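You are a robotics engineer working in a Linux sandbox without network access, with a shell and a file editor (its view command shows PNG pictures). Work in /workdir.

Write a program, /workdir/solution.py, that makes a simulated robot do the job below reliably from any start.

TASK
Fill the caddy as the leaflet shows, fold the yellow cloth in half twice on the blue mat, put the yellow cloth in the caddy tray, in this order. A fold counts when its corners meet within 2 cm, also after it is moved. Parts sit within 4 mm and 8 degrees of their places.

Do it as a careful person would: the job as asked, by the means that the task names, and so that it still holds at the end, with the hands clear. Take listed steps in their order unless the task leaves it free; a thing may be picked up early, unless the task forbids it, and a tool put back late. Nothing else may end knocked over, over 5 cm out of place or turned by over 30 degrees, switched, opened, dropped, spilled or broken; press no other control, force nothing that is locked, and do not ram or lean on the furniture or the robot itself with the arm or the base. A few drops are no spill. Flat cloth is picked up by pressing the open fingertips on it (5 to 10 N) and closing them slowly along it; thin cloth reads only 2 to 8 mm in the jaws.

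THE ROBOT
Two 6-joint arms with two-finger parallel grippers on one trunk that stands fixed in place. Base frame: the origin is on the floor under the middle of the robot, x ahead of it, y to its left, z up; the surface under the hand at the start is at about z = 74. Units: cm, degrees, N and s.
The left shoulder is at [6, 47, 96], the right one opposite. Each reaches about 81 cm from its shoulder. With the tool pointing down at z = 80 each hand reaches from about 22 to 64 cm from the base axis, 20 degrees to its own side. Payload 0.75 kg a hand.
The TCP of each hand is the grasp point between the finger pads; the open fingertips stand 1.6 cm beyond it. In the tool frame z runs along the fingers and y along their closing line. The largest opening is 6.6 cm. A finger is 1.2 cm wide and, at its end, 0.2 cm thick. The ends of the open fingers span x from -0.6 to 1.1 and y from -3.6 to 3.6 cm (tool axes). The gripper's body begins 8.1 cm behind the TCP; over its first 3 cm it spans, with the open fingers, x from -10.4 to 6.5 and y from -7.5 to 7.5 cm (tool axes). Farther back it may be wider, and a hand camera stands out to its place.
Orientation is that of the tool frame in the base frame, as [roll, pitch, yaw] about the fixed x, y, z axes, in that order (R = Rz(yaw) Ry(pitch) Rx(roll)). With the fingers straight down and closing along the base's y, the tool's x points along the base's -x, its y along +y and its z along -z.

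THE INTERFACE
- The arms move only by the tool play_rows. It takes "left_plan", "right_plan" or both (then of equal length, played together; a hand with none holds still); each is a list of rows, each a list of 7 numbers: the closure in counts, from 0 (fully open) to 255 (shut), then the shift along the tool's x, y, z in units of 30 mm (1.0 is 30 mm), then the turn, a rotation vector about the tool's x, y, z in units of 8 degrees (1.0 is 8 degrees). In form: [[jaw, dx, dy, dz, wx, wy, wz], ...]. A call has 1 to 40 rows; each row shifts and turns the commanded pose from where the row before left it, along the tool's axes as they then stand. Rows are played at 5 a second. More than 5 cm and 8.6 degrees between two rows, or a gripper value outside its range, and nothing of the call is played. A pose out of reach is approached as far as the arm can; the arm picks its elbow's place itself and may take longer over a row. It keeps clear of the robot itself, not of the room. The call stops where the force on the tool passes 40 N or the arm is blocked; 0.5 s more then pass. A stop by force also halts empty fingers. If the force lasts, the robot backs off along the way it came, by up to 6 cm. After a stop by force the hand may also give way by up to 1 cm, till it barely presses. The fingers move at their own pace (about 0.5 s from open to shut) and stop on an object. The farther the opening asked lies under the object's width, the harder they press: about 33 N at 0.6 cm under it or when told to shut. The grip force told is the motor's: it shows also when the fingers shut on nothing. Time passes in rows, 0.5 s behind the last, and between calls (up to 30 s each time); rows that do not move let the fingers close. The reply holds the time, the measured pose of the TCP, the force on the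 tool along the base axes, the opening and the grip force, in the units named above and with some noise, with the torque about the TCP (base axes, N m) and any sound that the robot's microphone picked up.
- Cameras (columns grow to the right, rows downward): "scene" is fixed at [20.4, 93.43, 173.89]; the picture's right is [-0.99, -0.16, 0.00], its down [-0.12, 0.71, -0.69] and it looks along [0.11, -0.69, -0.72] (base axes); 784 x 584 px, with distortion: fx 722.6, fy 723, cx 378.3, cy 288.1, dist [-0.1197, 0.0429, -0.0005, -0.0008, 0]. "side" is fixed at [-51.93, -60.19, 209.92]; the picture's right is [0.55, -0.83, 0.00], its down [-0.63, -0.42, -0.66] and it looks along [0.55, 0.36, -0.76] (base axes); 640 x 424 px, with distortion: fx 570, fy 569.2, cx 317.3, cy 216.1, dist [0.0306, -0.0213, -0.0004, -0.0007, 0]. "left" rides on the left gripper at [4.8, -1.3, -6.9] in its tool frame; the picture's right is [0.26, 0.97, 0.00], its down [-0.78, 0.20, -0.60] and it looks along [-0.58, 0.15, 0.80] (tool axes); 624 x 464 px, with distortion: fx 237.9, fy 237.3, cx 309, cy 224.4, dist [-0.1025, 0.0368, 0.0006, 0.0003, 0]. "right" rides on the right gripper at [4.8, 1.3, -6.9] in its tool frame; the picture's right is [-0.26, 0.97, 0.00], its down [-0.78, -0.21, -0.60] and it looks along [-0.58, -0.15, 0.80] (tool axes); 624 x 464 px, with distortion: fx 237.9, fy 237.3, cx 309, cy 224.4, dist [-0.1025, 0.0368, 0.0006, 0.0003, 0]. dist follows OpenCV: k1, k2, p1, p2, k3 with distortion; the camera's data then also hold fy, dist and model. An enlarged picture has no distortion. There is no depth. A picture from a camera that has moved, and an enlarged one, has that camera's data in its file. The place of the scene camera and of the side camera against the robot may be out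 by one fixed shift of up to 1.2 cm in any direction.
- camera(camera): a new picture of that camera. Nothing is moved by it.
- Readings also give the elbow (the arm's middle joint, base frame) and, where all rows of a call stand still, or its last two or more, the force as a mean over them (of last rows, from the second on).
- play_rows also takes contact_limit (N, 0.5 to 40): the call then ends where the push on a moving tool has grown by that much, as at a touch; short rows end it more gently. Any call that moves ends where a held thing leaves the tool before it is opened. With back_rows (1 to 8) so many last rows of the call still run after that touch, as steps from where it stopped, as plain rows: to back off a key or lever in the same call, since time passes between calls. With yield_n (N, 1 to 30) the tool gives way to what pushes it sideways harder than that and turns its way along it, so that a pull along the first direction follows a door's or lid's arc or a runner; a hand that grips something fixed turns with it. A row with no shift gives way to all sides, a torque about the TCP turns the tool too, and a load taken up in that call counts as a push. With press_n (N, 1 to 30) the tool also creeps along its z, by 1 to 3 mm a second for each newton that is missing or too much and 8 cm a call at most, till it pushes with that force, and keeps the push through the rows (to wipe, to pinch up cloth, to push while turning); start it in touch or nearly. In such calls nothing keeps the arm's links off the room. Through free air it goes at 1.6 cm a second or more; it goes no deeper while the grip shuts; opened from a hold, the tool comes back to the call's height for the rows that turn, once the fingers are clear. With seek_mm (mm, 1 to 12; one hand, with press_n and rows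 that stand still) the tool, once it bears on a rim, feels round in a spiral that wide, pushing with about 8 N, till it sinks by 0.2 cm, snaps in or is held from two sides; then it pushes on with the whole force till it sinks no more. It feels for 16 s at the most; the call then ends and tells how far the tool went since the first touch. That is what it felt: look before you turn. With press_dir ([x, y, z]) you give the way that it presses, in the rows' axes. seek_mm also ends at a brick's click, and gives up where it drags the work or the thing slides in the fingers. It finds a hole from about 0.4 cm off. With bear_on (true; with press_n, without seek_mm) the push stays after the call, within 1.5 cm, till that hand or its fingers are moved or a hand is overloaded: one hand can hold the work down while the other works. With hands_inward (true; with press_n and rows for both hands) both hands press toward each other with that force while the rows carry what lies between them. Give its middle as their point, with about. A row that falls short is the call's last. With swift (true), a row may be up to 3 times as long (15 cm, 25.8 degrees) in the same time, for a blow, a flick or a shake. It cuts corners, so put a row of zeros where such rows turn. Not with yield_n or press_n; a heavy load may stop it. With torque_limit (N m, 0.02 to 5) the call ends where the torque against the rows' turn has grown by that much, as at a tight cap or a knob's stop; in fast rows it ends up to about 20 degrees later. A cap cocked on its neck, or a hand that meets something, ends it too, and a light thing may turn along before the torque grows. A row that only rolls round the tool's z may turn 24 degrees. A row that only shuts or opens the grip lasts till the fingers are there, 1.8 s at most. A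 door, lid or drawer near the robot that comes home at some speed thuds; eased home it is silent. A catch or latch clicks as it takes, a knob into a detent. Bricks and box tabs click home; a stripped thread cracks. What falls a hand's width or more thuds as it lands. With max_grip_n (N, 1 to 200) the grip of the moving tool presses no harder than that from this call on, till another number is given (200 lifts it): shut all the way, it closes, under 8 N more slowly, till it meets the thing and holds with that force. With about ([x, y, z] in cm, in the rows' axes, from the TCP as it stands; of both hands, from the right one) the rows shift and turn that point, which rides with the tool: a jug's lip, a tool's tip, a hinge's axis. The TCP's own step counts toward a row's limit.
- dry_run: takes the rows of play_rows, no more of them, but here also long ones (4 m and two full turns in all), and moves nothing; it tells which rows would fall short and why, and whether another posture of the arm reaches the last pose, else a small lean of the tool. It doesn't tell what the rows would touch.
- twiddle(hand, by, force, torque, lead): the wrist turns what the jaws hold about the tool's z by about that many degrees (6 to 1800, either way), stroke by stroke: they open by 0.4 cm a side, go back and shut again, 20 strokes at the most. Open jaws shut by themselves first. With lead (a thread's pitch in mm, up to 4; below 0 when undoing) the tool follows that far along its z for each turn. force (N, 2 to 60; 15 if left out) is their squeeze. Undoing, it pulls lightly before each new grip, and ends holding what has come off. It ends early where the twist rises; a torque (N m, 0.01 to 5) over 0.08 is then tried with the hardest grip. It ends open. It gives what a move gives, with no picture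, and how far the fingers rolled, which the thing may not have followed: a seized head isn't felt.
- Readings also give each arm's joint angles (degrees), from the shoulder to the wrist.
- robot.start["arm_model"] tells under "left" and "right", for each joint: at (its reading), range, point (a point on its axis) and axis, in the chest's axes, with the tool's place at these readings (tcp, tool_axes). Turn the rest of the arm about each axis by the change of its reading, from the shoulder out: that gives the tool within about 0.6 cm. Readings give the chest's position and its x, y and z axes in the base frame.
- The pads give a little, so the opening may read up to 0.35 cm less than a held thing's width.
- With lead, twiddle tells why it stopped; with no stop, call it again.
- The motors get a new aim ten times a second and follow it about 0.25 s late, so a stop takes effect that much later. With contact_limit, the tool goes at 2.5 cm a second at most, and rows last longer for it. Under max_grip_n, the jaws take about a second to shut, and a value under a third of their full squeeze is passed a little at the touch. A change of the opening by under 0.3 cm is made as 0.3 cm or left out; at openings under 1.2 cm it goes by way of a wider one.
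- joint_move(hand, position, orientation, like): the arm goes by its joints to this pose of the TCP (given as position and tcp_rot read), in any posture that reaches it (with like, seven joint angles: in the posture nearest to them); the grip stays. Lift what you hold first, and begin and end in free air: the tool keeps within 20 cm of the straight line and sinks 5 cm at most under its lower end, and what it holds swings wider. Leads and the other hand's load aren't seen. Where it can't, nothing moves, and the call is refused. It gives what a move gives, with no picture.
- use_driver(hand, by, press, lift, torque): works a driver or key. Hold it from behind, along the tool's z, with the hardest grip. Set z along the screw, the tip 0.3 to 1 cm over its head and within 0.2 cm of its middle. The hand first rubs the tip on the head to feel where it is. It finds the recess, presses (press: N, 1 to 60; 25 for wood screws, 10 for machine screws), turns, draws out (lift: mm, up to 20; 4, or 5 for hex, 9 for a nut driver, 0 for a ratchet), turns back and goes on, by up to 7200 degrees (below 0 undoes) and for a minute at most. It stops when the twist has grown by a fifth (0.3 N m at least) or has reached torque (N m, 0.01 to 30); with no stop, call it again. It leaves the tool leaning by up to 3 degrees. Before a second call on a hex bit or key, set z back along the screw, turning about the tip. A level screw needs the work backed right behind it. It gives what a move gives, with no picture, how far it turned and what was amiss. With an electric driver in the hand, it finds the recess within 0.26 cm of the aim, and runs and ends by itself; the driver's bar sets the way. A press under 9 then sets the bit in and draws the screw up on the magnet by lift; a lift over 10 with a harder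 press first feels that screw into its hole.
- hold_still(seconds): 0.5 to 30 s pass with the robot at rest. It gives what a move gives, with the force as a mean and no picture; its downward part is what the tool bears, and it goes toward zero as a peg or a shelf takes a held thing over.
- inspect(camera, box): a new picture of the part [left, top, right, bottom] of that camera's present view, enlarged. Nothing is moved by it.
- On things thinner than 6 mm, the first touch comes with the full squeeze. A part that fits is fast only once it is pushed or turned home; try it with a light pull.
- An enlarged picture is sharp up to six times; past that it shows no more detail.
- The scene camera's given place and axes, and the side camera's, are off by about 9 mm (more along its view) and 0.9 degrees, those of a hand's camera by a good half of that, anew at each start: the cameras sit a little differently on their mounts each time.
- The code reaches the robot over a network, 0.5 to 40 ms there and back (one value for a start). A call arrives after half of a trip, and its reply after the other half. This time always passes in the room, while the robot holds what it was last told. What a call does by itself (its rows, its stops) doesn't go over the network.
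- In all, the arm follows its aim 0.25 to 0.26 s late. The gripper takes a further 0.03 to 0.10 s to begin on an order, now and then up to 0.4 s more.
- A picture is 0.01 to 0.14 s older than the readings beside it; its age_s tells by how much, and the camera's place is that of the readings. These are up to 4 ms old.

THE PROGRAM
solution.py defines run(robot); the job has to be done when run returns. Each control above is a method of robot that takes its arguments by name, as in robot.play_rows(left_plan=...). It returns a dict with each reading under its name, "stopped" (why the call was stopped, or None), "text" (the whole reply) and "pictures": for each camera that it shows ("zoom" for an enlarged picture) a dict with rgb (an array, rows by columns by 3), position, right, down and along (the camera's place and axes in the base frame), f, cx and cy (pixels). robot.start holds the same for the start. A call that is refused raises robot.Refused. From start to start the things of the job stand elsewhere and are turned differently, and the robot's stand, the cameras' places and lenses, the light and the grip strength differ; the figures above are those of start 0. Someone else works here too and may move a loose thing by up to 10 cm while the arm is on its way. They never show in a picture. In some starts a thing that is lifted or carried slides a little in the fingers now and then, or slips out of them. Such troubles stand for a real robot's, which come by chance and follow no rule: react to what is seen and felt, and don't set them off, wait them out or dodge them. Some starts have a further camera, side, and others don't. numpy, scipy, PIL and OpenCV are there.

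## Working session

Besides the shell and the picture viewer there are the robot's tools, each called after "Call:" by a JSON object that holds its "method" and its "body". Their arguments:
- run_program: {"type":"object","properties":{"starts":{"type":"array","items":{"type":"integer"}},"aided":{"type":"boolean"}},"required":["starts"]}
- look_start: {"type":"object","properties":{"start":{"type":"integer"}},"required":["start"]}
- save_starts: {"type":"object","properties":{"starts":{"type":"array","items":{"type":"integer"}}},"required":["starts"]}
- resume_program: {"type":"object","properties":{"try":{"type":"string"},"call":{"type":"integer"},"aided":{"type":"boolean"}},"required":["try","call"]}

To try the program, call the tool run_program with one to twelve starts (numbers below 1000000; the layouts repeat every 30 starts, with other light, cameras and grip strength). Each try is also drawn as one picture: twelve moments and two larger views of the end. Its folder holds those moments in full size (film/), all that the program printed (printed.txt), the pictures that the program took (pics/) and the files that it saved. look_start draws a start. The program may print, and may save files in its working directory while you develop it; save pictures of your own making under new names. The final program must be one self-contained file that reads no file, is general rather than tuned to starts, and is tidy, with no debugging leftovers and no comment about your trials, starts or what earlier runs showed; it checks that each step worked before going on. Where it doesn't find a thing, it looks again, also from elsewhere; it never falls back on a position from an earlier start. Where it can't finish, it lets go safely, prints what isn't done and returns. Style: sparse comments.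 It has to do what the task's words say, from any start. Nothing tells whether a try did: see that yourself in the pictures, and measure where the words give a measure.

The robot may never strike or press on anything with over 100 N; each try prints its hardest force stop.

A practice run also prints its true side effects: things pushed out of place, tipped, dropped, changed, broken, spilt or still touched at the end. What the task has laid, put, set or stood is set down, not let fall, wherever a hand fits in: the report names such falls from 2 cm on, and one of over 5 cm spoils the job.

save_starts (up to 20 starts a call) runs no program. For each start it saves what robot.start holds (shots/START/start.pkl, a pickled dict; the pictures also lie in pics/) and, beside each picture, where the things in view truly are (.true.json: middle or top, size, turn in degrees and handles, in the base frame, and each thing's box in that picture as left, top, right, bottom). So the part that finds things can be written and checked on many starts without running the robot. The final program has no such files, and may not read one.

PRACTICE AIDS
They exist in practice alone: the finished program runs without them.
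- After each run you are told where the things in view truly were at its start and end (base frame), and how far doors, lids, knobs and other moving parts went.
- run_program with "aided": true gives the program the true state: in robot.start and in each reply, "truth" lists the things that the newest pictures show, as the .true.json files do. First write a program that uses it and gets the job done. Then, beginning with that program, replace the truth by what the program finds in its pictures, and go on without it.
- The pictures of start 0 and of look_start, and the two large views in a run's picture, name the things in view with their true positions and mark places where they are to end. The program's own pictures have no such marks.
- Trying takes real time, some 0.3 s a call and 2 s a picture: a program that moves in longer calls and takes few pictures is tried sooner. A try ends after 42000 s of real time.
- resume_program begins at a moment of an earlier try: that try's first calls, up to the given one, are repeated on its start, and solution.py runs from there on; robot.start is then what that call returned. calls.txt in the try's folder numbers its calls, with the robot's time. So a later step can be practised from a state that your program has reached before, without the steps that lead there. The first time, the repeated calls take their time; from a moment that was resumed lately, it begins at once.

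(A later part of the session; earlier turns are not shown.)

View /workdir/view/a.png

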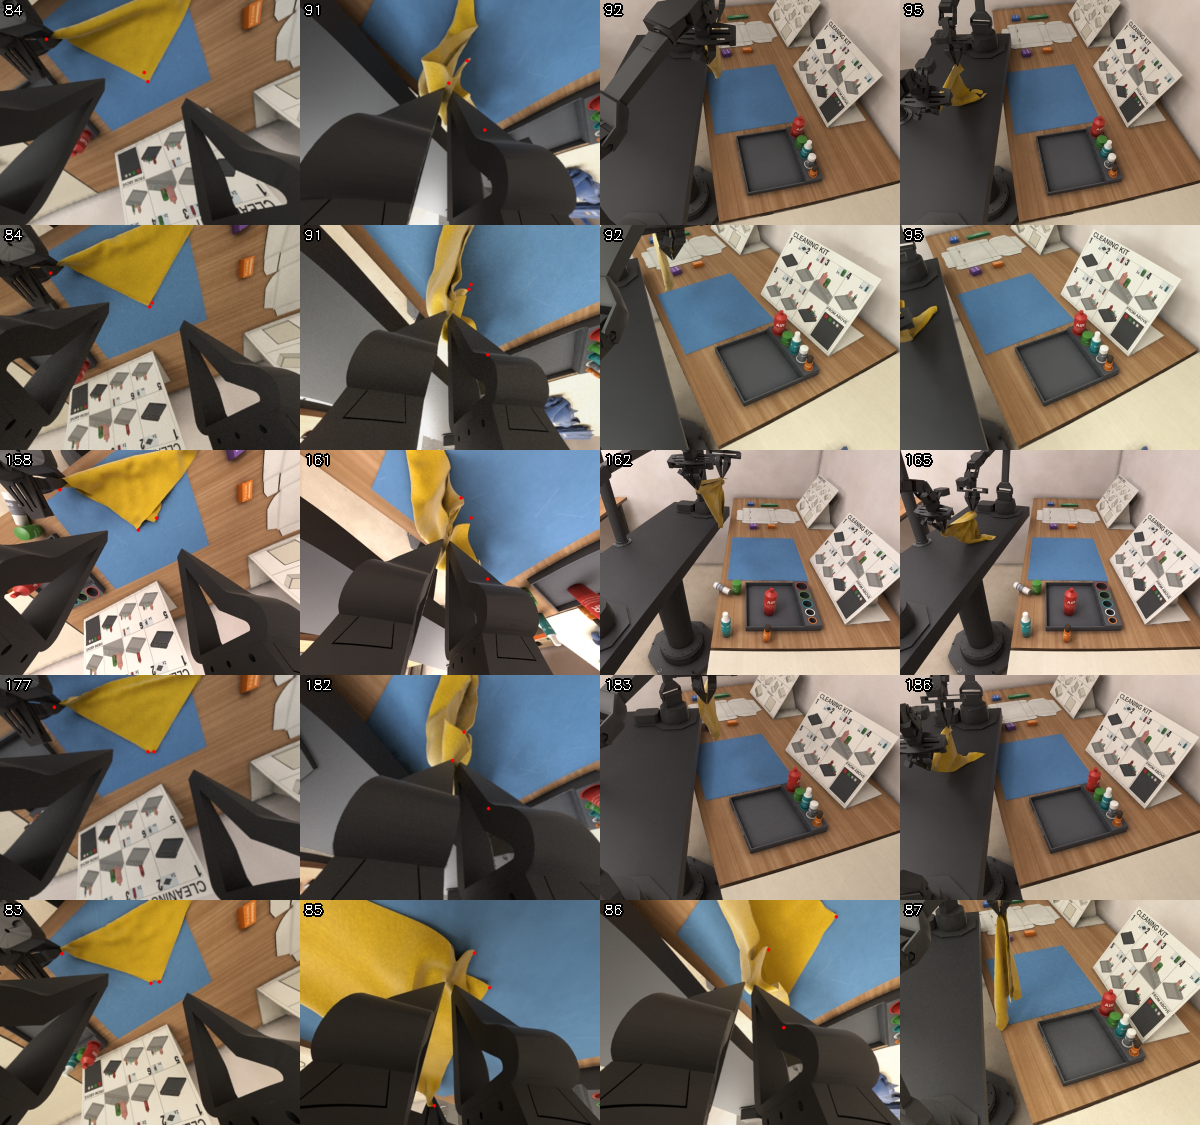

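```bash
cd /workdir && wc src/*.py && cat src/p6_cloth.py
```

```text
   327   1606  13454 src/p1_core.py
   115    634   5115 src/p2_view.py
   271   1462  12689 src/p3_survey.py
   119    877   6776 src/p4_items.py
   126    764   6174 src/p4b_table.py
   236   1499  12794 src/p5_caddy.py
   273   1599  12721 src/p6_cloth.py
   615   4075  35021 src/p7_fold.py
    24     85    862 src/p9_run.py
  2106  12601 105606 total


# ---------------------------------------------------------------- seeing and holding cloth

CLOTH = 29.5
CREASE = CLOTH / 2
CORNERS = CLOTH * np.array([(0, 0), (1, 0), (1, 1), (0, 1)])
TIP = 1.6

Corner = namedtuple("Corner", "point inward blunt")
# Its corners go round from the near right by the far right; tips are the rim's nearest points to them.
Outline = namedtuple("Outline", "corners tips sides yaw")


class Patch:
    """The cloth as it lies on the table, seen from above."""

    CELL = 0.15

    def __init__(self, views, near, level=MAT_TOP + 0.3, grounds=("blue", "wood")):
        spots = grid(near, 45, self.CELL)
        yellow, ground = np.zeros((2,) + spots.shape[:2], bool)
        for view in views:
            pixels = view.project(at_height(spots, level))
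            yellow |= sample(view.mask("yellow"), pixels) > 0.5
            ground |= sample(sum(map(view.mask, grounds)) > 0, pixels) > 0.5
        ground = cv2.morphologyEx(np.uint8(ground), cv2.MORPH_OPEN, disc(2)) > 0
        mask = ndimage.binary_fill_holes(largest(cv2.morphologyEx(np.uint8(yellow & ~ground), cv2.MORPH_CLOSE, disc(2))))
        self.points, self.area = spots[mask], mask.sum() * self.CELL ** 2
        if self.area < 15:
            raise Trouble("the cloth is not in view")
        columns, rows = cv2.findContours(np.uint8(mask), cv2.RETR_EXTERNAL, cv2.CHAIN_APPROX_NONE)[0][0][:, 0].T
        self.middle, self.rim = self.points.mean(0), spots[rows, columns]
        self.bare = cv2.dilate(np.uint8(ground), disc(5))[rows, columns] > 0
        self.tree = KDTree(self.points)

    def inward(self, point, radius=4):
        return unit(self.points[self.tree.query_ball_point(point, radius)].mean(0) - point)

    def corner(self, way, near=None, span=np.inf):
        """Where the rim's sides meet. Blunt tells how unlike a square corner it is: 1 is 12 degrees or 0.6 cm amiss."""
        point = self.farthest(way, near, span)
        rim = np.roll(self.rim, -norm(self.rim - point).argmin(), 0) - point
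        sides = [side[np.abs(np.maximum.accumulate(norm(side)) - 3.7) < 2] for side in (rim, rim[::-1])]
        if min(map(len, sides)) < 5:
            return Corner(point, -unit(way), np.inf)
        ways = np.array([unit((norm(side) - norm(side).mean()) @ side) for side in sides])
        normals = left_of(ways)
        vertex = np.linalg.lstsq(normals, [side.mean(0) @ n for side, n in zip(sides, normals)], rcond=None)[0]
        blunt = max(abs(np.degrees(np.arcsin(ways[0] @ ways[1]))) / 12, (norm(rim - vertex).min() - 0.2) / 0.6)
        if blunt > 1.5:
            return Corner(point, self.inward(point), blunt)
        return Corner(point + vertex, unit(ways.sum(0)), blunt)

    def farthest(self, way, near=None, span=np.inf):
        rim = self.rim if near is None else self.rim[self.bare & (norm(self.rim - near) < span)]
        if not len(rim):
            raise Trouble("the cloth's corner is not where it was")
        return rim[rim @ unit(way) > (rim @ unit(way)).max() - 0.1].mean(0)

    def outline(self, yaw):
        """The four straight sides that fit the rim."""
        yaw += wrap(cv2.minAreaRect(np.float32(self.rim))[2] - yaw, 90)
        ends, lines = [self.farthest(heading(yaw + turn)) for turn in (-135, -45, 45, 135, -135)], []
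        for start, end in zip(ends, ends[1:]):
            along, aside = local(np.r_[(start + end) / 2, bearing(end - start)], self.rim).T
            side = self.rim[(np.abs(along) < 0.4 * norm(end - start)) & (aside < 4)]
            line = cv2.fitLine(np.float32([start, *side, end]), cv2.DIST_HUBER, 0.3, 0.01, 0.01)[:, 0]
            lines.append(np.cross([*line[2:], 1], [*line[:2], 0]) * np.sign(line[:2] @ (end - start)))
        corners = np.cross(np.roll(lines, 1, 0), lines)
        corners = corners[:, :2] / np.maximum(corners[:, 2:], 0.01)
        return Outline(corners, self.nearest(corners), norm(np.roll(corners, -1, 0) - corners), yaw)

    def square(self, outline):
        """The place of the near right corner if the cloth lay open, with its near edge where it is."""
        def misfit(place):
            x, y = local(place, self.rim[::2]).T
            off = np.max([-x, x - CLOTH, -y, y - CLOTH], 0)
            return np.maximum(off, 3 * off)

        right, left = outline.corners[[0, 3]]
        yaw = bearing(left - right) - 90
        starts = [np.r_[corner, yaw] for corner in (right, left - CLOTH * unit(left - right))]
        places = [robust_fit(misfit, start, start, (2, 2, 5), 0.2)[0] for start in starts]
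        return min(places, key=lambda place: np.minimum(np.abs(misfit(place)), 1).sum())

    def nearest(self, points):
        return self.rim[KDTree(self.rim).query(points)[1]]


def largest(mask):
    labels, _ = ndimage.label(mask)
    return labels == 1 + np.bincount(labels.ravel(), minlength=2)[1:].argmax()


def lowest_corner(views, grip):
    """A point a little above the lowest one of the cloth that hangs from the grip."""
    heights = np.arange(max(grip[2] - 1.45 * CLOTH, RIM + 2), grip[2] - 0.3 * CLOTH, 0.3)
    spots = np.array([at_height(grid(grip, 13, 0.3), z) for z in heights])
    votes, fingers = np.zeros(spots.shape[:3]), np.all([view.mask("dark") for view in views], 0)
    for view in views:
        near = cv2.dilate(cv2.erode(np.uint8(view.mask("yellow")), disc(1)), disc(16))
        yellow = cv2.dilate(cv2.erode(near & view.mask("straw"), disc(1)), disc(3))
        votes += sample(np.maximum(yellow, 0.6 * fingers), view.project(spots))
    hull = spots[largest(votes > 2.5)]
    if len(hull) < 300:
        raise Trouble("the hanging cloth's lowest corner was not seen")
    tip = np.median(hull[hull[:, 2] < hull[0, 2] + 0.1], 0)
    return tip + 2.0 * unit(hull[norm(hull - tip) < 3.5].mean(0) - tip)


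def yellow_spots(view, spots):
    return spots[ndimage.binary_opening(sample(view.mask("yellow"), view.project(spots)) > 0.5, iterations=2)]


def fingertips(arm):
    return (arm.tool @ [0, 0, TIP, 1])[:3]


def check_hold(*arms):
    for arm in arms:
        if not 0.035 < arm.gap < 1.5:
            raise Trouble(f"the {arm.name} hand does not hold the cloth")


def hand_cloud(arm, tool):
    matrix, wrist = pose_frame(tool), backed(tool, arm.HAND)[:3]
    way = at_height(-arm.outward(wrist), 0.5)
    forearm = wrist + block((0, 12), (-3, 3), (-3, 3)) @ [way, at_height(left_of(way), 0), (0, 0, 1)]
    return np.concatenate([hand_points(arm.OPEN) @ matrix[:3, :3].T + matrix[:3, 3], forearm])


def dangling(arm, point, spin, lean=(0, 0)):
    """The pose with the fingertips at this point in the air, leaning farther out only where it must."""
    out = arm.outward(point)
    most = min(48 + 3 * (point[2] - TABLE), 90) - lean @ out
    for short in range(30):
        for tilt in sorted(np.arange(-40, max(most, 1), 3), key=abs):
            tool = backed(pose(point[:2] - short * out, point[2], spin, lean + tilt * out), TIP)
            if arm.stretch(tool) < 60 and arm.reaches(tool, 57.5 + norm(tool[3:5]) / 18):
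                return tool
    raise Trouble(f"the {arm.name} hand cannot hold the cloth there")


def reachable(arm, tool):
    return dangling(arm, backed(tool, -TIP)[:3], tool[5], tool[3:5])


def tilted(point, spin, tilt):
    """The pose with both fingertips at this point."""
    return backed(pose(point, point[2], spin, tilt * heading(spin)), TIP)


def level(point, way, back=0):
    """The pose with level fingers that point this way, at the point or so far short of it."""
    return backed(pose(point, point[2], way, 90 * heading(way)), back)


def flat_hold(point, way, pitch, splay, opening=0, camera=-1):
    """A hand's pose on the end of a strip that runs this way, with that end turned up by the pitch.

    The lower fingertip is at the point. The camera is on the hand's right (-1) or left (1).
    """
    dive = np.interp(pitch, (25, 90, 180), (P['dive'], 0, -P['rear']))
    axes = rot([0, 0, way]) @ rot([0, pitch, 0]) @ rot([0, 0, splay]) @ rot([0, dive, 0])
    middle = point + opening / 2 * axes[:, 2] * np.sign(axes[2, 2])
    return backed(frame_pose(frame(middle, axes[:, [1, 2, 0]] * [camera, camera, 1])), TIP)


def sweep(stops, step=3.0, wait=1):
    """Move one or both hands through their stops, keeping time with each other."""
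    legs = {arm: arm.route(poses) for arm, poses in stops.items()}
    counts = row_count(np.diff(list(legs.values()), axis=1), step).max(0)
    paths = {arm: sum(map(arm.leg, poses, poses[1:], counts), []) for arm, poses in legs.items()}
    holders = [arm for arm in paths if arm.opening == 0 and arm.gap > 0.08]
    for _ in range(4):
        stopped = follow(paths, wait=wait)
        if not stopped and all(norm(arm.pose[:3] - path[-1][:3]) < 5 for arm, path in paths.items()):
            return
        check_hold(*holders)
        if "left the tool" not in (stopped or ""):
            mark('short', None, why=stopped, off=[arm.pose - path[-1] for arm, path in paths.items()])  # dev
            break
        done = sum(norm(np.array(path)[:, :3] - arm.pose[:3]) for arm, path in paths.items()).argmin()
        paths = {arm: path[done:] for arm, path in paths.items()}
    raise Trouble("a move was stopped")


def press(plans, force):
    """Play rows with the fingertips of one or both hands pressed down."""
    down = unit(-sum(arm.tool[2, :3] for arm in plans)).tolist()
    reply = next(iter(plans)).robot.play_rows(
        **{f"{arm.name}_plan": rows for arm, rows in plans.items()}, press_n=force, press_dir=down)
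    for arm in plans:
        arm.note(reply)
    if reply["stopped"] and "left the tool" not in reply["stopped"]:
        raise Trouble("a hand was stopped on the cloth")


def stroke(arm, way, opening, count):
    """Rows that take the hand this way along the table while its jaws go to the opening."""
    step, rows = np.r_[at_height(way, 0) @ arm.tool[:3, :3] / 3 / count, 0, 0, 0], []
    for arm.opening in np.linspace(arm.opening, opening, count + 1)[1:]:
        rows.append(arm.row(step))
    return rows + [arm.row()]


def gliding(arm, way, turn):
    """Rows that take the fingertips this way along the table while they turn."""
    tips = fingertips(arm)
    frames = [frame(tips + share * at_height(way, 0), rot([0, 0, share * turn])) @ frame(-tips, np.eye(3)) @ arm.tool
              for share in np.linspace(0, 1, min(int(max(norm(way), abs(turn) / 4)) + 3, 40))]
    return [*map(arm.row, steps_between(np.array(frames))), arm.row()]


def rocking(arm, angle):
    return [arm.row((0, 0, 0, angle / 8, 0, 0)), arm.row()]


def slope(arm):
    """By how many degrees the fingertips are out of level."""
    return np.degrees(-arm.tool[2, 1] / arm.tool[2, 2])


def touch(tools, opening, force):
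    for arm in tools:
        arm.opening = opening
    sweep({arm: [shifted(tool, z=1.5)] for arm, tool in tools.items()})
    for arm, tool in tools.items():
        arm.settle(shifted(tool, z=0.6), 0.2, 3, height=0.4)
    press({arm: [arm.row()] * 5 for arm in tools}, force)


def pinch(tools, openings, force=8):
    """Pinch up cloth, from ever wider openings until it holds. A narrow one takes only the top layer."""
    for opening in openings:
        touch(tools, opening, force)
        mark('pressed', next(iter(tools)), aim=np.array([backed(t, -TIP)[:2] for t in tools.values()]))  # dev
        press({arm: rocking(arm, slope(arm)) + stroke(arm, (0, 0), 0, 6) for arm in tools}, force)
        follow({arm: [shifted(arm.pose, z=z) for z in (0, 0.7, 1.4, 2.2)] for arm in tools}, wait=1)
        mark('pinched', next(iter(tools)), opening=opening, gap=[10 * arm.gap for arm in tools])  # dev
        if all(arm.gap > 0.11 for arm in tools):
            return
    for arm in tools:
        arm.jaws(opening)
    raise Trouble("a hand does not get hold of the cloth")


def clamp(arm):
    """Bring the upper finger down on the lower one."""
    step, rows = (0, -np.sign(arm.tool[2, 1]) * arm.opening / 48, 0, 0, 0, 0), []
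    for arm.opening in np.linspace(arm.opening, 0, 9)[1:]:
        rows.append(arm.row(step))
    arm.play(rows + [arm.row()] * 2)
    if arm.gap > 1:
        arm.opening = arm.gap
        arm.jaws(0, rows=6)


def unclamp(*arms):
    """Draw the lower fingers out from under the cloth."""
    for arm in arms:
        arm.opening = 1.5
    sweep({arm: [shifted(arm.pose, -back * unit(arm.pose[3:5]), z) for back, z in ((0, 0.5), (0, 0.5), (2.5, 1.2), (2.5, 9))]
           for arm in arms}, 1.5)


def release(*arms, way=(0, 0)):
    for arm in arms:
        arm.opening = 2.5
    sweep({arm: [arm.pose] * 2 for arm in arms})
    follow({arm: [reachable(arm, shifted(arm.pose, np.multiply(way, min(z / 4, 1)), z)) for z in (2, 4, 7, 11)]
            for arm in arms})
```

```bash
cd /workdir && head -c 28000 src/p7_fold.py
```

```text
# ---------------------------------------------------------------- folding

# How the right and left hand hold an edge: their distance, how they point inward and where their cameras are.
Hold = namedtuple("Hold", "span splays cameras", defaults=((20, -20), (-1, 1)))
# The middle of the front edge of the robot's own stand. Cloth is drawn over it, and taken where it sticks out.
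EDGE = np.array([STAND_FRONT, 2, 0])
# The strip's way down (short of its place, height). Its edges drag before the rest lands, which keeps them together.
LANDING = np.array([(-23, 14.5), (-21, 12.6), (-18, 11.2), (-12, 10.4), (-6, 4.5), (-2.5, 2), (0, 1.5)])


def arc(radius, *elevations):
    return [radius * heading(180 - elevation) for elevation in elevations]


class Folding:
    """The bench is where both hands can spread the cloth: x runs away from its near right corner, y to the left."""

    def __init__(self, table):
        self.table, self.left, self.right, self.tried = table, table.left, table.right, []
        left, right, aside = self.left, self.right, heading(table.caddy[2])
        shift = min((0, 3, 5, 7, 9), key=lambda s: self.choose_bench(table.caddy + [*s * aside, 0])[0] + 6 * (s > 0) + s)
        if shift:
            table.shift_caddy(shift * aside)
        self.bench = self.choose_bench(table.caddy)[1]
        self.yaw = self.bench[2]
        most = int(bearing(left.outward(self.at(2, 12)))) + 40
        self.quarter = self.choose_place(table.caddy, CLOTH / 2, [(right, (13, 2), 73), (right, (3, 2), 68)], [(-10.5, 0)], (most - 15, most))[1]
        self.splays = np.interp(norm(self.quarter[:2] - right.shoulder[:2]), (52, 68), (38, 60)), -60
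        self.tray = np.r_[placed(table.caddy, [0, TRAY_ROW]), table.caddy[2]]
        self.retake = self.take_from_mat

    def choose_bench(self, caddy):
        reaches = [(self.right, (0, 2), 65), (self.right, (CREASE, -12.6), 57.5), (self.right, (31, 2.4), 79),
                   (self.left, (25, 16), 68), (self.left, (9, 15), 56)]
        return self.choose_place(caddy, CLOTH, reaches, [(-10, 0), (-10, CLOTH)], (-15, 22))

    def choose_place(self, caddy, size, reaches, overhangs, yaws):
        """The cost and the place of the near right corner where a square of this size had best lie.

        Reaches are points that an arm must get to, each with its greatest distance from the shoulder.
        Overhangs are points that must stay in front of the robot's stand.
        """
        mat, options = self.table.mat, []
        spots = grid(mat[:2] - size / 2, 22, 1.0).reshape(-1, 1, 2)
        for yaw in range(*yaws, 3):
            def at(points):
                return spots + placed(np.array([0, 0, yaw]), points)

            rim = at(np.linspace(CORNERS, np.roll(CORNERS, 1, 0), 4, endpoint=False).reshape(-1, 2) * size / CLOTH)
            beyond = np.hstack([norm(at([point]) - arm.shoulder[:2]) - most for arm, point, most in reaches])
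            cramped = np.hstack([24 - norm(rim - self.left.shoulder[:2]), STAND_FRONT - at(overhangs)[..., 0],
                                 2 - outside(caddy, CADDY_SIZE, rim), 3.3 - outside(caddy, CADDY_SIZE, rim[:, :3]),
                                 -MAT_SIZE[1] / 2 - 3 - local(mat, rim)[..., 1]])
            cost = (40 * np.maximum(cramped, 0).sum(-1) + 350 / size ** 2 * np.maximum(outside(mat, MAT_SIZE, rim) + 2, 0).sum(-1)
                    + (10 * np.maximum(beyond, 0) + 0.1 * np.maximum(beyond + 5, 0) ** 2).sum(-1))
            options.append((cost.min(), np.r_[spots[cost.argmin(), 0], yaw]))
        return min(options, key=first)

    def at(self, x, y, z=0):
        return placed(self.bench, [x, y, MAT_TOP + z])

    def clear(self, arm, tool, room=2, hand=hand_points(2.5)):
        """The pose, raised until the hand is clear of what stands on the table."""
        options = (shifted(tool, z=z) for z in range(16))
        return next((t for t in options if self.table.room(arm, t, hand) > room), tool)

    def stand_by(self):
        arm, rest = self.right, pose((32, -28), 97, 40)
        if norm(arm.pose[:3] - rest[:3]) > 4:
            arm.move(raised(arm.pose, CLEAR - 4), raised(shifted(arm.pose, -6 * arm.outward(arm.pose)), CLEAR))
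            arm.swing(rest)

    def peer(self, arm, point, distance, turn=0):
        """Look at the point from as nearly straight above as the arm can."""
        ahead = arm.outward(point)
        point = point[:2] - 0.1 * distance * heading(bearing(ahead) + turn)
        stances = [facing(at_height(point, TABLE), distance, bearing(ahead) + turn, tilt * ahead)
                   for tilt in range(-10, 61, 5)]
        stance = next((s for s in stances if arm.reaches(s, 58)), within_reach(arm, stances[4]))
        arm.opening = arm.OPEN
        sweep({arm: [raised(arm.pose, min(stance[2], CLEAR)), self.clear(arm, stance)]}, 4)
        return look(arm)

    def find_cloth(self, near, distance=44):
        self.stand_by()
        views, patch = [], None
        for turn, elsewhere in ((0, (14, 14)), (50, (14, -10)), (-50, (14, 38)), (0, None)):
            views.append(self.peer(self.left, near, distance, turn))
            try:
                patch = Patch(views, near)
            except Trouble:
                near = elsewhere and self.at(*elsewhere)
                continue
            if patch.bare.mean() > 0.97:
                break
            near = (patch.middle + patch.rim[~patch.bare].mean(0)) / 2
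        if patch is None:
            raise Trouble("the cloth was not found")
        return patch

    def pinches(self, arm, point, ridges, count=1):
        """The best poses with both fingertips on the point, closing about square to a ridge, with their cost."""
        options = [((turn / 10) ** 2 + (tilt / 40) ** 2 + (heading(ridge) @ arm.outward(point) < -0.3), ridge + turn, tilt)
                   for ridge in ridges for turn in range(-40, 41, 8) for tilt in range(-44, 49, 4)]
        for room in (1, -0.3) if abs(outside(self.table.caddy, CADDY_SIZE, point)) > 2.2 else ():
            found = []
            for cost, yaw, tilt in sorted(options):
                tool = tilted(at_height(point, MAT_TOP), yaw, tilt)
                if (len(found) < count and arm.stretch(tool) < 60 and arm.reaches(tool, 57.5 + abs(tilt) / 18)
                        and min(self.table.room(arm, shifted(tool, z=z), hand_points(5)) for z in (0, 6)) > room):
                    found.append((cost, tool))
            if found:
                return found
        raise Trouble(f"the {arm.name} hand does not reach the cloth")

    def pinch_pair(self, aims):
        """For each arm's point and ridge, a pose that leaves room for the other hand."""
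        right, left = self.right, self.left
        rights, lefts = (self.pinches(arm, *aims[arm], 60) for arm in (right, left))
        trees = [KDTree(hand_cloud(right, tool)) for _, tool in rights]
        clouds = [np.concatenate([hand_cloud(left, shifted(tool, z=z)) for z in (0, 4, 8)]) for _, tool in lefts]
        for _, i, j in sorted((a[0] + b[0], i, j) for i, a in enumerate(rights) for j, b in enumerate(lefts)):
            if trees[i].query(clouds[j], distance_upper_bound=2.5)[0].min() > 2.5:
                return {right: rights[i][1], left: lefts[j][1]}
        raise Trouble("there is no room for both hands")

    def reaching(self, arm, point, spin, tilt):
        """The pose with the fingertips on the point and about this tilt."""
        for (turn, room), option in product(((0, 0.3), (-10, -0.1), (-15, -0.6)), sorted(range(5, 57, 2), key=lambda t: abs(t - tilt))):
            tool = tilted(at_height(point, MAT_TOP), spin + turn, option)
            if arm.reaches(tool, 60) and self.table.room(arm, tool, hand_points(4.5)) > room:
                return tool
        raise Trouble(f"the {arm.name} hand does not reach the cloth")

    def approach(self, tools):
        """Bring the hands over these poses, the left one first."""
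        left, right = self.left, self.right
        if left in tools:
            sweep({left: [raised(left.pose, TABLE + 8), shifted(tools[left], z=7)]}, 4, wait=0)
        else:
            park(left)
        if right in tools:
            right.swing(shifted(tools[right], -8 * right.outward(tools[right]), 13))
            sweep({right: [shifted(tools[right], z=7)]}, wait=0)

    def span(self):
        return norm(fingertips(self.left) - fingertips(self.right))

    def carry(self, hold, places, stops, step=4.5, ground=MAT_TOP):
        """Move the right hand through stops (x, z and maybe a pitch) over a place, with the left one abreast."""
        paths = {self.right: [], self.left: []}
        for (x, z, *pitch), place in zip(stops, np.broadcast_to(places, (len(stops), 3))):
            point = placed(place, [x, 0, ground + z])
            for (arm, path), splay, camera, least in zip(paths.items(), hold.splays, hold.cameras, (32, 0)):
                tool = flat_hold(point, place[2], max(*pitch or [90], least), splay, 0, camera)
                path.append(self.clear(arm, reachable(arm, tool), 0.5))
                point = backed(shifted(path[-1], hold.span * heading(place[2] + 90)), -TIP)[:3]
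        sweep(paths, step)

    def over_stand(self, hold, stops, step=3):
        self.carry(hold, EDGE - [0, hold.span / 2, 0], stops, step, STAND_TOP)

    def over_bench(self, hold, stops):
        self.carry(hold, np.r_[self.at(0, 2.5)[:2], self.yaw], stops, 3)

    def stretch(self, span, most):
        """Let the cloth hang from both hands and pull it taut between them. Gives their distance."""
        left, right = self.left, self.right
        self.over_stand(Hold(span), [(9, 31)], 4.5)
        while (span := self.span()) < most:
            way = unit(fingertips(left) - fingertips(right)) @ left.tool[:3, :3]
            right.note(left.play([left.row()] * 12, press_n=5, press_dir=way.tolist()))
            if self.span() < span + 1.3:
                mark('stretched', None, before=span, span=self.span())  # dev
                return self.span()
        raise Trouble("the hands do not both hold the cloth")

    def comb(self, hold, hang):
        """Draw the hanging cloth over the stand's edge, so that no corner tucks under when it is drawn this way again."""
        self.over_stand(hold, [(8, hang + 2), (5, hang - 6.5), *arc(hang - 6.5, 75, 50), *arc(hang - 5.5, 36),
                               *arc(hang + 1, 32), *arc(hang + 6, 60), (3, hang + 4)])

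    def straighten(self, hold):
        """Bend the hanging strip's edges toward the robot, so that they trail when it is drawn away."""
        self.over_stand(hold, [(9, 10.5), *arc(7.5, 90, 65, 40, 20, 40, 65, 90), (9, 10.5)], 4.5)

    def put_down(self):
        """Lay whatever the hands hold on the mat and draw them back."""
        holders = [arm for arm in (self.right, self.left) if arm.opening == 0]
        if self.right not in holders:
            self.stand_by()
        elif self.left not in holders:
            park(self.left)
        span = min(norm(fingertips(self.left) - fingertips(self.right)) - 1, 24) if len(holders) == 2 else 12
        if holders:
            high = max(*(fingertips(arm)[2] for arm in holders), STAND_TOP + 12) - MAT_TOP
            stops = (18, high), (28, max(high - 8, 16)), (24, 20), (12, 11), (1, 3)
            follow({arm: [reachable(arm, shifted(arm.pose, z=z)) for z in (3, 6, 9)] for arm in holders})
            try:
                sweep({arm: [self.clear(arm, dangling(arm, self.at(x, 3 + span * (arm is self.left), z),
                                                      self.yaw - 60 * arm.side)) for x, z in stops]
                       for arm in holders}, 4.5)
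            finally:
                release(*holders)
            self.stand_by()

    def take_from_mat(self):
        """The left hand pinches the cloth where it sticks out farthest."""
        patch = self.find_cloth(self.at(13, 14)[:2])
        left, rim = self.left, patch.rim[::3]
        cost = (sum(norm(rim - spot) < 4 for spot in self.tried[-2:]) + ~patch.bare[::3] - norm(rim - patch.middle) / 50
                + 3 * (outside(self.table.caddy, CADDY_SIZE, rim) < 6) + 3 * (norm(rim - left.shoulder[:2]) > 66)
                + 3 * (rim[:, 0] < STAND_FRONT + 10) + 2 * (outside(self.table.mat, MAT_SIZE, rim) > 3))
        spot = rim[cost.argmin()]
        self.tried.append(spot)
        inward = patch.inward(spot)
        tool = self.pinches(left, spot + 3.5 * inward, bearing(inward) + np.arange(0, 360, 90))[0][1]
        sweep({left: [shifted(tool, z=12)]}, 4, wait=0)
        pinch({left: tool}, (3.5, 4.5, 6))

    def take_from_stand(self):
        self.stand_by()
        self.take_corner(self.left, -20, 1)
        self.left.move(shifted(self.left.pose, (6, 0), 15))

    def take_from_tray(self):
        right, tray = self.right, self.tray
        park(self.left)
        patch = Patch([self.peer(right, tray, 30)], tray, FLOOR + 0.7, ["dark"])
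        inside = np.minimum(KDTree(patch.rim).query(patch.points)[0], -outside(tray, TRAY_SIZE, patch.points) - 2)
        if inside.max() < 1.5:
            raise Trouble("the cloth is not in the tray")
        spot = patch.points[np.argmax(np.minimum(inside, 3) - norm(patch.points - placed(tray, [-12, -10])) / 100)]
        tool = shifted(self.pinches(right, spot, [bearing(right.outward(spot))])[0][1], z=0.7)
        sweep({right: [shifted(tool, z=10)]}, 4, wait=0)
        pinch({right: tool}, (3.4, 4.5, 6))

    def pick_up(self):
        """One hand takes the cloth from where it was left, or else from where it is found. Gives that hand and the other."""
        for take in dict.fromkeys((self.retake, self.take_from_mat, self.take_from_stand, self.take_from_tray)):
            with suppress(Trouble):
                take()
                self.retake = self.take_from_mat
                return sorted((self.left, self.right), key=lambda arm: arm.opening)
            self.put_down()
        raise Trouble("the cloth could not be picked up")

    def find_tip(self, holder, taker, near, way, back, heights):
        views = []
        for turn, z in zip((18, -18, 0), heights):
            around = way - turn * taker.side
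            aim = around + 8 * taker.side
            tool = pose(near[:2] - back * heading(around), z + 0.17 * back, aim, 80 * heading(aim))
            taker.swing(self.clear(taker, tool))
            views.append(look(taker))
        return lowest_corner(views, fingertips(holder))

    def take_tip(self, holder, taker):
        """One hand lets the cloth hang and the other takes its lowest corner. Gives the length between them."""
        def aloft(arm, y):
            point = np.array([38.0, y * arm.side, 126.0])
            return dangling(arm, point, bearing(arm.outward(point)))

        if taker.opening == 0:
            sweep({holder: [aloft(holder, 7)], taker: [aloft(taker, 7)]}, 4, wait=0)
            taker.jaws(taker.OPEN)
            sweep({taker: [aloft(taker, 24)]}, 4, wait=0)
        else:
            sweep({holder: [dangling(holder, fingertips(holder) + [0, 0, 28], holder.pose[5]), aloft(holder, 7)]},
                  4, wait=0)
        top = backed(aloft(holder, 7), -TIP)[:3]
        way = bearing(taker.outward(top)) - 42 * taker.side
        taker.opening = taker.OPEN
        tip = self.find_tip(holder, taker, top, way, 21, (95, 92, 89))
        mark('length', None, length=norm(tip - top))  # dev
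        turn = wrap(way + 180 - bearing(tip - top))
        turn -= np.clip(turn, -40, 40)
        goal = top + [0, 0, 95 - tip[2]]
        if goal[2] < 110:
            raise Trouble("the cloth hangs in a bundle")
        sweep({holder: [dangling(holder, goal, holder.pose[5] + turn)]}, wait=2)
        grasp = self.find_tip(holder, taker, goal + rot([0, 0, turn]) @ (tip - top), way, 13, (94.5, 93, 91))
        mark('tip', None, tip=grasp)  # dev
        if not 88 < grasp[2] < goal[2] - 13 or not taker.reaches(level(grasp, way), 60):
            raise Trouble("the hanging corner is out of reach")
        sweep({taker: [level(grasp, way, 7), level(grasp, way, -0.5)]}, 2)
        taker.settle(level(grasp, way, -0.5), 0.4, 2, height=0.3)
        taker.jaws(0, rows=4)
        mark('caught', taker, gap=10 * taker.gap)  # dev
        return norm(fingertips(holder) - grasp)

    def take_diagonal(self, holder, taker):
        """Pass the cloth from hand to hand until they hold opposite corners."""
        for count in range(5):
            length = self.take_tip(holder, taker)
            if count and length > 26:
                self.over_stand(Hold(min(length - 7, 24)), [(15, 26)], 4.5)
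                span = self.stretch(min(length - 2, 33), 1.6 * CLOTH)
                if span > CLOTH + 3.2:
                    return Hold(min(span - 1.2, 37))
            holder, taker = taker, holder
        raise Trouble("the cloth does not hang open")

    def lay_triangle(self, hold):
        """Lay the two free corners down one on the other."""
        self.comb(hold, 20.5)
        self.over_bench(hold, [(27, 26), (26, 21), (19, 17), (4, 5), (1, 3)])
        release(self.left)

    def open_triangle(self):
        """The left hand takes only the upper of the two corners and turns it up like a page."""
        left, anchor, ahead = self.left, fingertips(self.right), heading(self.yaw)
        rim = Patch([self.peer(left, self.at(15, 19), 36)], self.at(14, 14)).rim
        apex = rim[rim @ ahead > (rim @ ahead).max() - 4]
        spot = apex.mean(0) - P['apex'] * ahead
        mark('trail', left, spot=spot, wide=np.ptp(apex @ left_of(ahead)), far=norm(spot - anchor[:2]))  # dev
        if np.ptp(apex @ left_of(ahead)) > 16 or norm(spot - anchor[:2]) < 16:
            raise Trouble("no corner trails behind")
        tool = self.pinches(left, spot, [self.yaw + P['ridge']])[0][1]
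        sweep({left: [shifted(tool, z=12)]}, 4, wait=0)
        pinch({left: tool}, (2.8, 3.1, 3.4, 3.8, 4.2))
        edge = fingertips(left) - anchor
        sweep({left: [dangling(left, anchor + rot(at_height(-angle * left_of(ahead), 0)) @ edge, tool[5])
                      for angle in (30, 60, 90)]})
        mark('paged', left)  # dev

    def take_hem(self, outline):
        """Pinch up both ends of the near edge."""
        spots = {}
        for arm, corner, tip in zip((self.right, self.left), outline.corners[[0, 3]], outline.tips[[0, 3]]):
            corner = tip + min(norm(corner - tip), 1.5) * unit(corner - tip)
            spots[arm] = placed(np.r_[corner, outline.yaw], [3.1, -2.5 * arm.side])
        tools = self.pinch_pair({arm: (spot, [outline.yaw - 90 * arm.side]) for arm, spot in spots.items()})
        self.approach(tools)
        pinch(tools, (4, 5))

    def find_overhang(self, arm):
        """The part of the cloth that sticks out over the stand's edge."""
        stance = flat_hold(placed(EDGE, [5, 15 * arm.side, STAND_TOP + 20]), 0, 90, 0, 0, arm.side)
        arm.opening = arm.OPEN
        arm.swing(stance)
        spots = yellow_spots(look(arm), at_height(grid(EDGE[:2] + [28.7, 0], 30, 0.15)[:, :60], STAND_TOP))
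        if (spots[:, 0] > STAND_FRONT).sum() < 60:
            raise Trouble("the cloth does not stick out over the stand")
        return spots

    def take_corner(self, arm, splay, camera):
        """Get the lower finger under the overhang's corner on this arm's side and clamp it."""
        def stop(x, z, low):
            point = [STAND_FRONT + x, y - inset * arm.side, STAND_TOP + z]
            tool = flat_hold(point, 0, 180 + 18 * low, splay + low * (7.5 * camera - 22.5 * arm.side - splay), arm.OPEN, camera)
            return self.clear(arm, tool, 0.4, HAND_BODY)

        for inset, gap in (P['grip'], 0.6), (P['grip'] + 0.5, 0.35), (P['grip'] + 1, 0.9):
            spots = self.find_overhang(arm)
            y = np.percentile(spots[:, 1], 50 + 49.7 * arm.side)
            out = min(spots[np.abs(spots[:, 1] - y) < 4, 0].max() - STAND_FRONT, 3.5)
            arm.swing(stop(7, 8, 0.5), wait=0)
            with suppress(Trouble):
                sweep({arm: [stop(7, -2, 1)]})
                front = np.insert(grid((y - 3 * arm.side, STAND_TOP - 4), 4.5, 0.15), 0, STAND_FRONT + out, -1)
                droop = STAND_TOP - yellow_spots(look(arm), front)[:, 2].min(initial=STAND_TOP)
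                under, tip = -np.clip(droop + 1.2, 4, 6.3), max(np.hypot(out, droop) - 3, P['edge'])
                mark('end', None, y=y, out=out, droop=droop)  # dev
                sweep({arm: [stop(5, under, 1), stop(gap, under, 1)]}, 2, wait=0)
                sweep({arm: [stop(gap + 0.4, -2, 1), stop(1.6, -0.3, 1), stop(1.6, 0.6, 0.8), stop(1.6, 0.8, 0), stop(tip, 1, 0)]}, 0.8)
                arm.settle(stop(tip - 0.2, 1, 0), 0.25, 2, height=0.4)
                arm.move(stop(tip, 0.55, 0))
                clamp(arm)
                mark('shut', arm, gap=10 * arm.gap)  # dev
                return check_hold(arm)
            arm.jaws(arm.OPEN)
            arm.move(shifted(arm.pose, (6, 0)), shifted(arm.pose, (6, 0), 12))
        raise Trouble(f"the {arm.name} hand does not get hold of a corner")

    def take_corners(self, hold):
        """One hand after the other changes over to the overhang's corners, and they lift the cloth off the stand."""
        for arm, splay, camera in zip((self.right, self.left), hold.splays, hold.cameras):
            check_hold(self.left, self.right)
            release(arm)
            self.take_corner(arm, splay, camera)
        hold = hold._replace(span=self.span())
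        self.carry(hold, [STAND_FRONT, fingertips(self.right)[1], 0],
                   [(1, 3.5, 170), (1, 10, 145), (8, 12, 135), (14, 17, 125), (14, 25, 100)], 3, STAND_TOP)
        mark('up', self.left)  # dev
        return hold

    def drag(self, hold, right, left):
        """Draw the hanging cloth onto the stand until the hands are so far behind its edge."""
        yaw = np.degrees(np.arctan((left - right) / hold.span))
        stops = np.array([(5, 31), (5, 17), *arc(17, 75, 50, 25), *arc(right, 4)])
        self.carry(hold, [EDGE + [x, -hold.span / 2, -yaw * x / right] for x, _ in stops], stops * [0, 1], 3.5, STAND_TOP)
        check_hold(self.left, self.right)

    def measure_hang(self, hold):
        """How long the cloth is below the right and the left hand, by how far it trails on the stand."""
        self.drag(hold, 28, 28)
        behind = {arm: fingertips(arm) for arm in (self.right, self.left)}
        self.over_stand(hold, [(-22, 7), (-15, 14)])
        hangs = []
        for arm, tips in behind.items():
            spots = yellow_spots(look(arm), at_height(grid(tips[:2] + [23, 3 * arm.side], 8, 0.2), STAND_TOP + 0.2))
            hangs.append(np.max(spots[:, 0] - tips[0], initial=17))
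        mark('tail', None, hangs=hangs, span=hold.span, behind=[t[0] for t in behind.values()])  # dev
        self.over_stand(hold, [(-13, 32)], 4.5)
        return np.where(np.array(hangs) > 19, hangs, max(*hangs, 23))

    def square_up(self, rounds):
        """Change the held edge for the opposite one, by way of the stand, until the hands hold two true corners."""
        left, right, hold = self.left, self.right, Hold(min(self.span() - 3, 22))
        sweep({arm: [dangling(arm, at_height(fingertips(arm), 93), arm.pose[5])] for arm in (left, right)}, 4, wait=0)
        for count in range(7):
            span = self.stretch(hold.span - 1, CLOTH + 5)
            hold = Hold(min(0.95 * span, 26.5))
            hangs = self.measure_hang(hold)
            if count >= rounds and 24 < span < CLOTH and np.abs(hangs - 26.2).max() < 2:
                return hold, hangs.mean()
            self.drag(hold, *hangs - P['out'])
            mark('landed', None)  # dev
            hold = self.take_corners(hold)
        raise Trouble("the cloth does not hang straight")

    def smooth(self, corner, tip, diagonal):
        """One fingertip holds the cloth while the other strokes it out, from its tip to the corner's place."""
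        way, options = unit(unit(corner - tip) + diagonal), []
        spot = corner - max(2.2 * norm(corner - tip) + 1.4, P['iron']) * way
        for arm in (self.left, self.right):
            with suppress(Trouble):
                cost, tool = self.pinches(arm, spot + 3.3 * way, bearing(way) + np.array([90, -90]))[0]
                options.append((cost + 3 * (arm is self.right), arm, tool))
        if options:
            _, arm, tool = min(options, key=first)
            side = np.sign(pose_frame(tool)[:2, 1] @ way)
            way = side * unit(pose_frame(tool)[:2, 1])
            tools = {arm: shifted(tool, -2.6 * way)}
            self.approach(tools)
            touch(tools, 1.3, 4)
            press({arm: rocking(arm, slope(arm) - 3 * side) + stroke(arm, 2.6 * way, arm.OPEN, 6)
                   + rocking(arm, 4.5 * side)}, 4)
            arm.move(shifted(arm.pose, z=4))

    def smooth_corners(self):
        """Stroke out the corners for as long as that helps. Gives the cloth and how far it is from flat."""
        before, near = np.full(4, 5.5), self.at(13, 14)[:2]
        while True:
            patch = self.find_cloth(near)
            place = patch.square(patch.outline(self.yaw))
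            corners = placed(place, CORNERS)
            tips = patch.nearest(corners)
            lacks = norm(corners - tips)
            off = np.abs(outside(np.r_[corners.mean(0), place[2]], CLOTH, patch.rim))
            mark('seen', None, lacks=lacks, off=np.percentile(off, (50, 98)), place=place, area=patch.area / 8.7)  # dev
            worst = np.argmax(lacks * (lacks < before - 0.3))
            if not P['lack'] < lacks[worst] < before[worst] - 0.3 or np.median(off) > 0.5:
                return patch, max(*lacks, np.percentile(off, 98))
            before[worst], near = lacks[worst], placed(place, [13, 14])
            self.smooth(corners[worst], tips[worst], unit(corners[worst] - corners.mean(0)))

    def lay_flat(self):
        self.lay_triangle(self.take_diagonal(*self.pick_up()))
        self.open_triangle()
        for count in range(4):
            hold, hang = self.square_up(1 if count else 2)
            P['comb'] and self.comb(hold, hang + 1.5)
            self.over_bench(hold, [(31, 31), (31, 27.5), (28, 26), (23, 24), (13, 15, 75), (5, 5, 60), (2, 1.3, 60)])
            self.left.opening = self.right.opening = 1.5
            self.over_bench(hold, [(2, 1.3, 60), (2, 1.3, 60), (-2, 0.9, 100), (-2, 11, 100)])
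            patch, off = self.smooth_corners()
            mark('smoothed', None, near=off, area=patch.area / 8.7)  # dev
            if off < P['flat'] + 0.1 * count:
                return patch
            self.take_hem(patch.outline(self.yaw))
        raise Trouble("the cloth does not lie flat")

    def first_fold(self, patch):
        """Lift the cloth by both ends of its middle line, so that its halves hang together, and lay them on the mat."""
        arms = right, left = self.right, self.left
        place = patch.square(patch.outline(self.yaw))
        tools = {right: self.reaching(right, placed(place, [P['crease'], 2.7]), place[2] + 90, 45),
                 left: self.reaching(left, placed(place, [P['crease'], CLOTH - 3]), place[2] - 90, 9)}
        self.approach(tools)
        pinch(tools, [4.5])
        sweep({arm: [shifted(arm.pose, z=MAT_TOP + 15 - fingertips(arm)[2])] for arm in arms}, 2)
        hold = Hold(CLOTH - 5.9, [-arm.side * norm(arm.pose[3:5]) for arm in arms])
        mark('hung1', None, span=self.span(), leans=hold.splays)  # dev
        self.straighten(hold)
        self.over_bench(hold, LANDING + [15, 0])
        check_hold(left, right)
        mark('lay1', None)  # dev
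        return hold

    def change_grip(self, hold):
        """Rest the strip on the stand with its right end sticking out, and take it by that end."""
        left, right, out = self.left, self.right, P['over'] - 2.7
        sweep({arm: [reachable(arm, shifted(arm.pose, z=z)) for z in (6, 16)] for arm in (right, left)}, 2)
        self.straight
```

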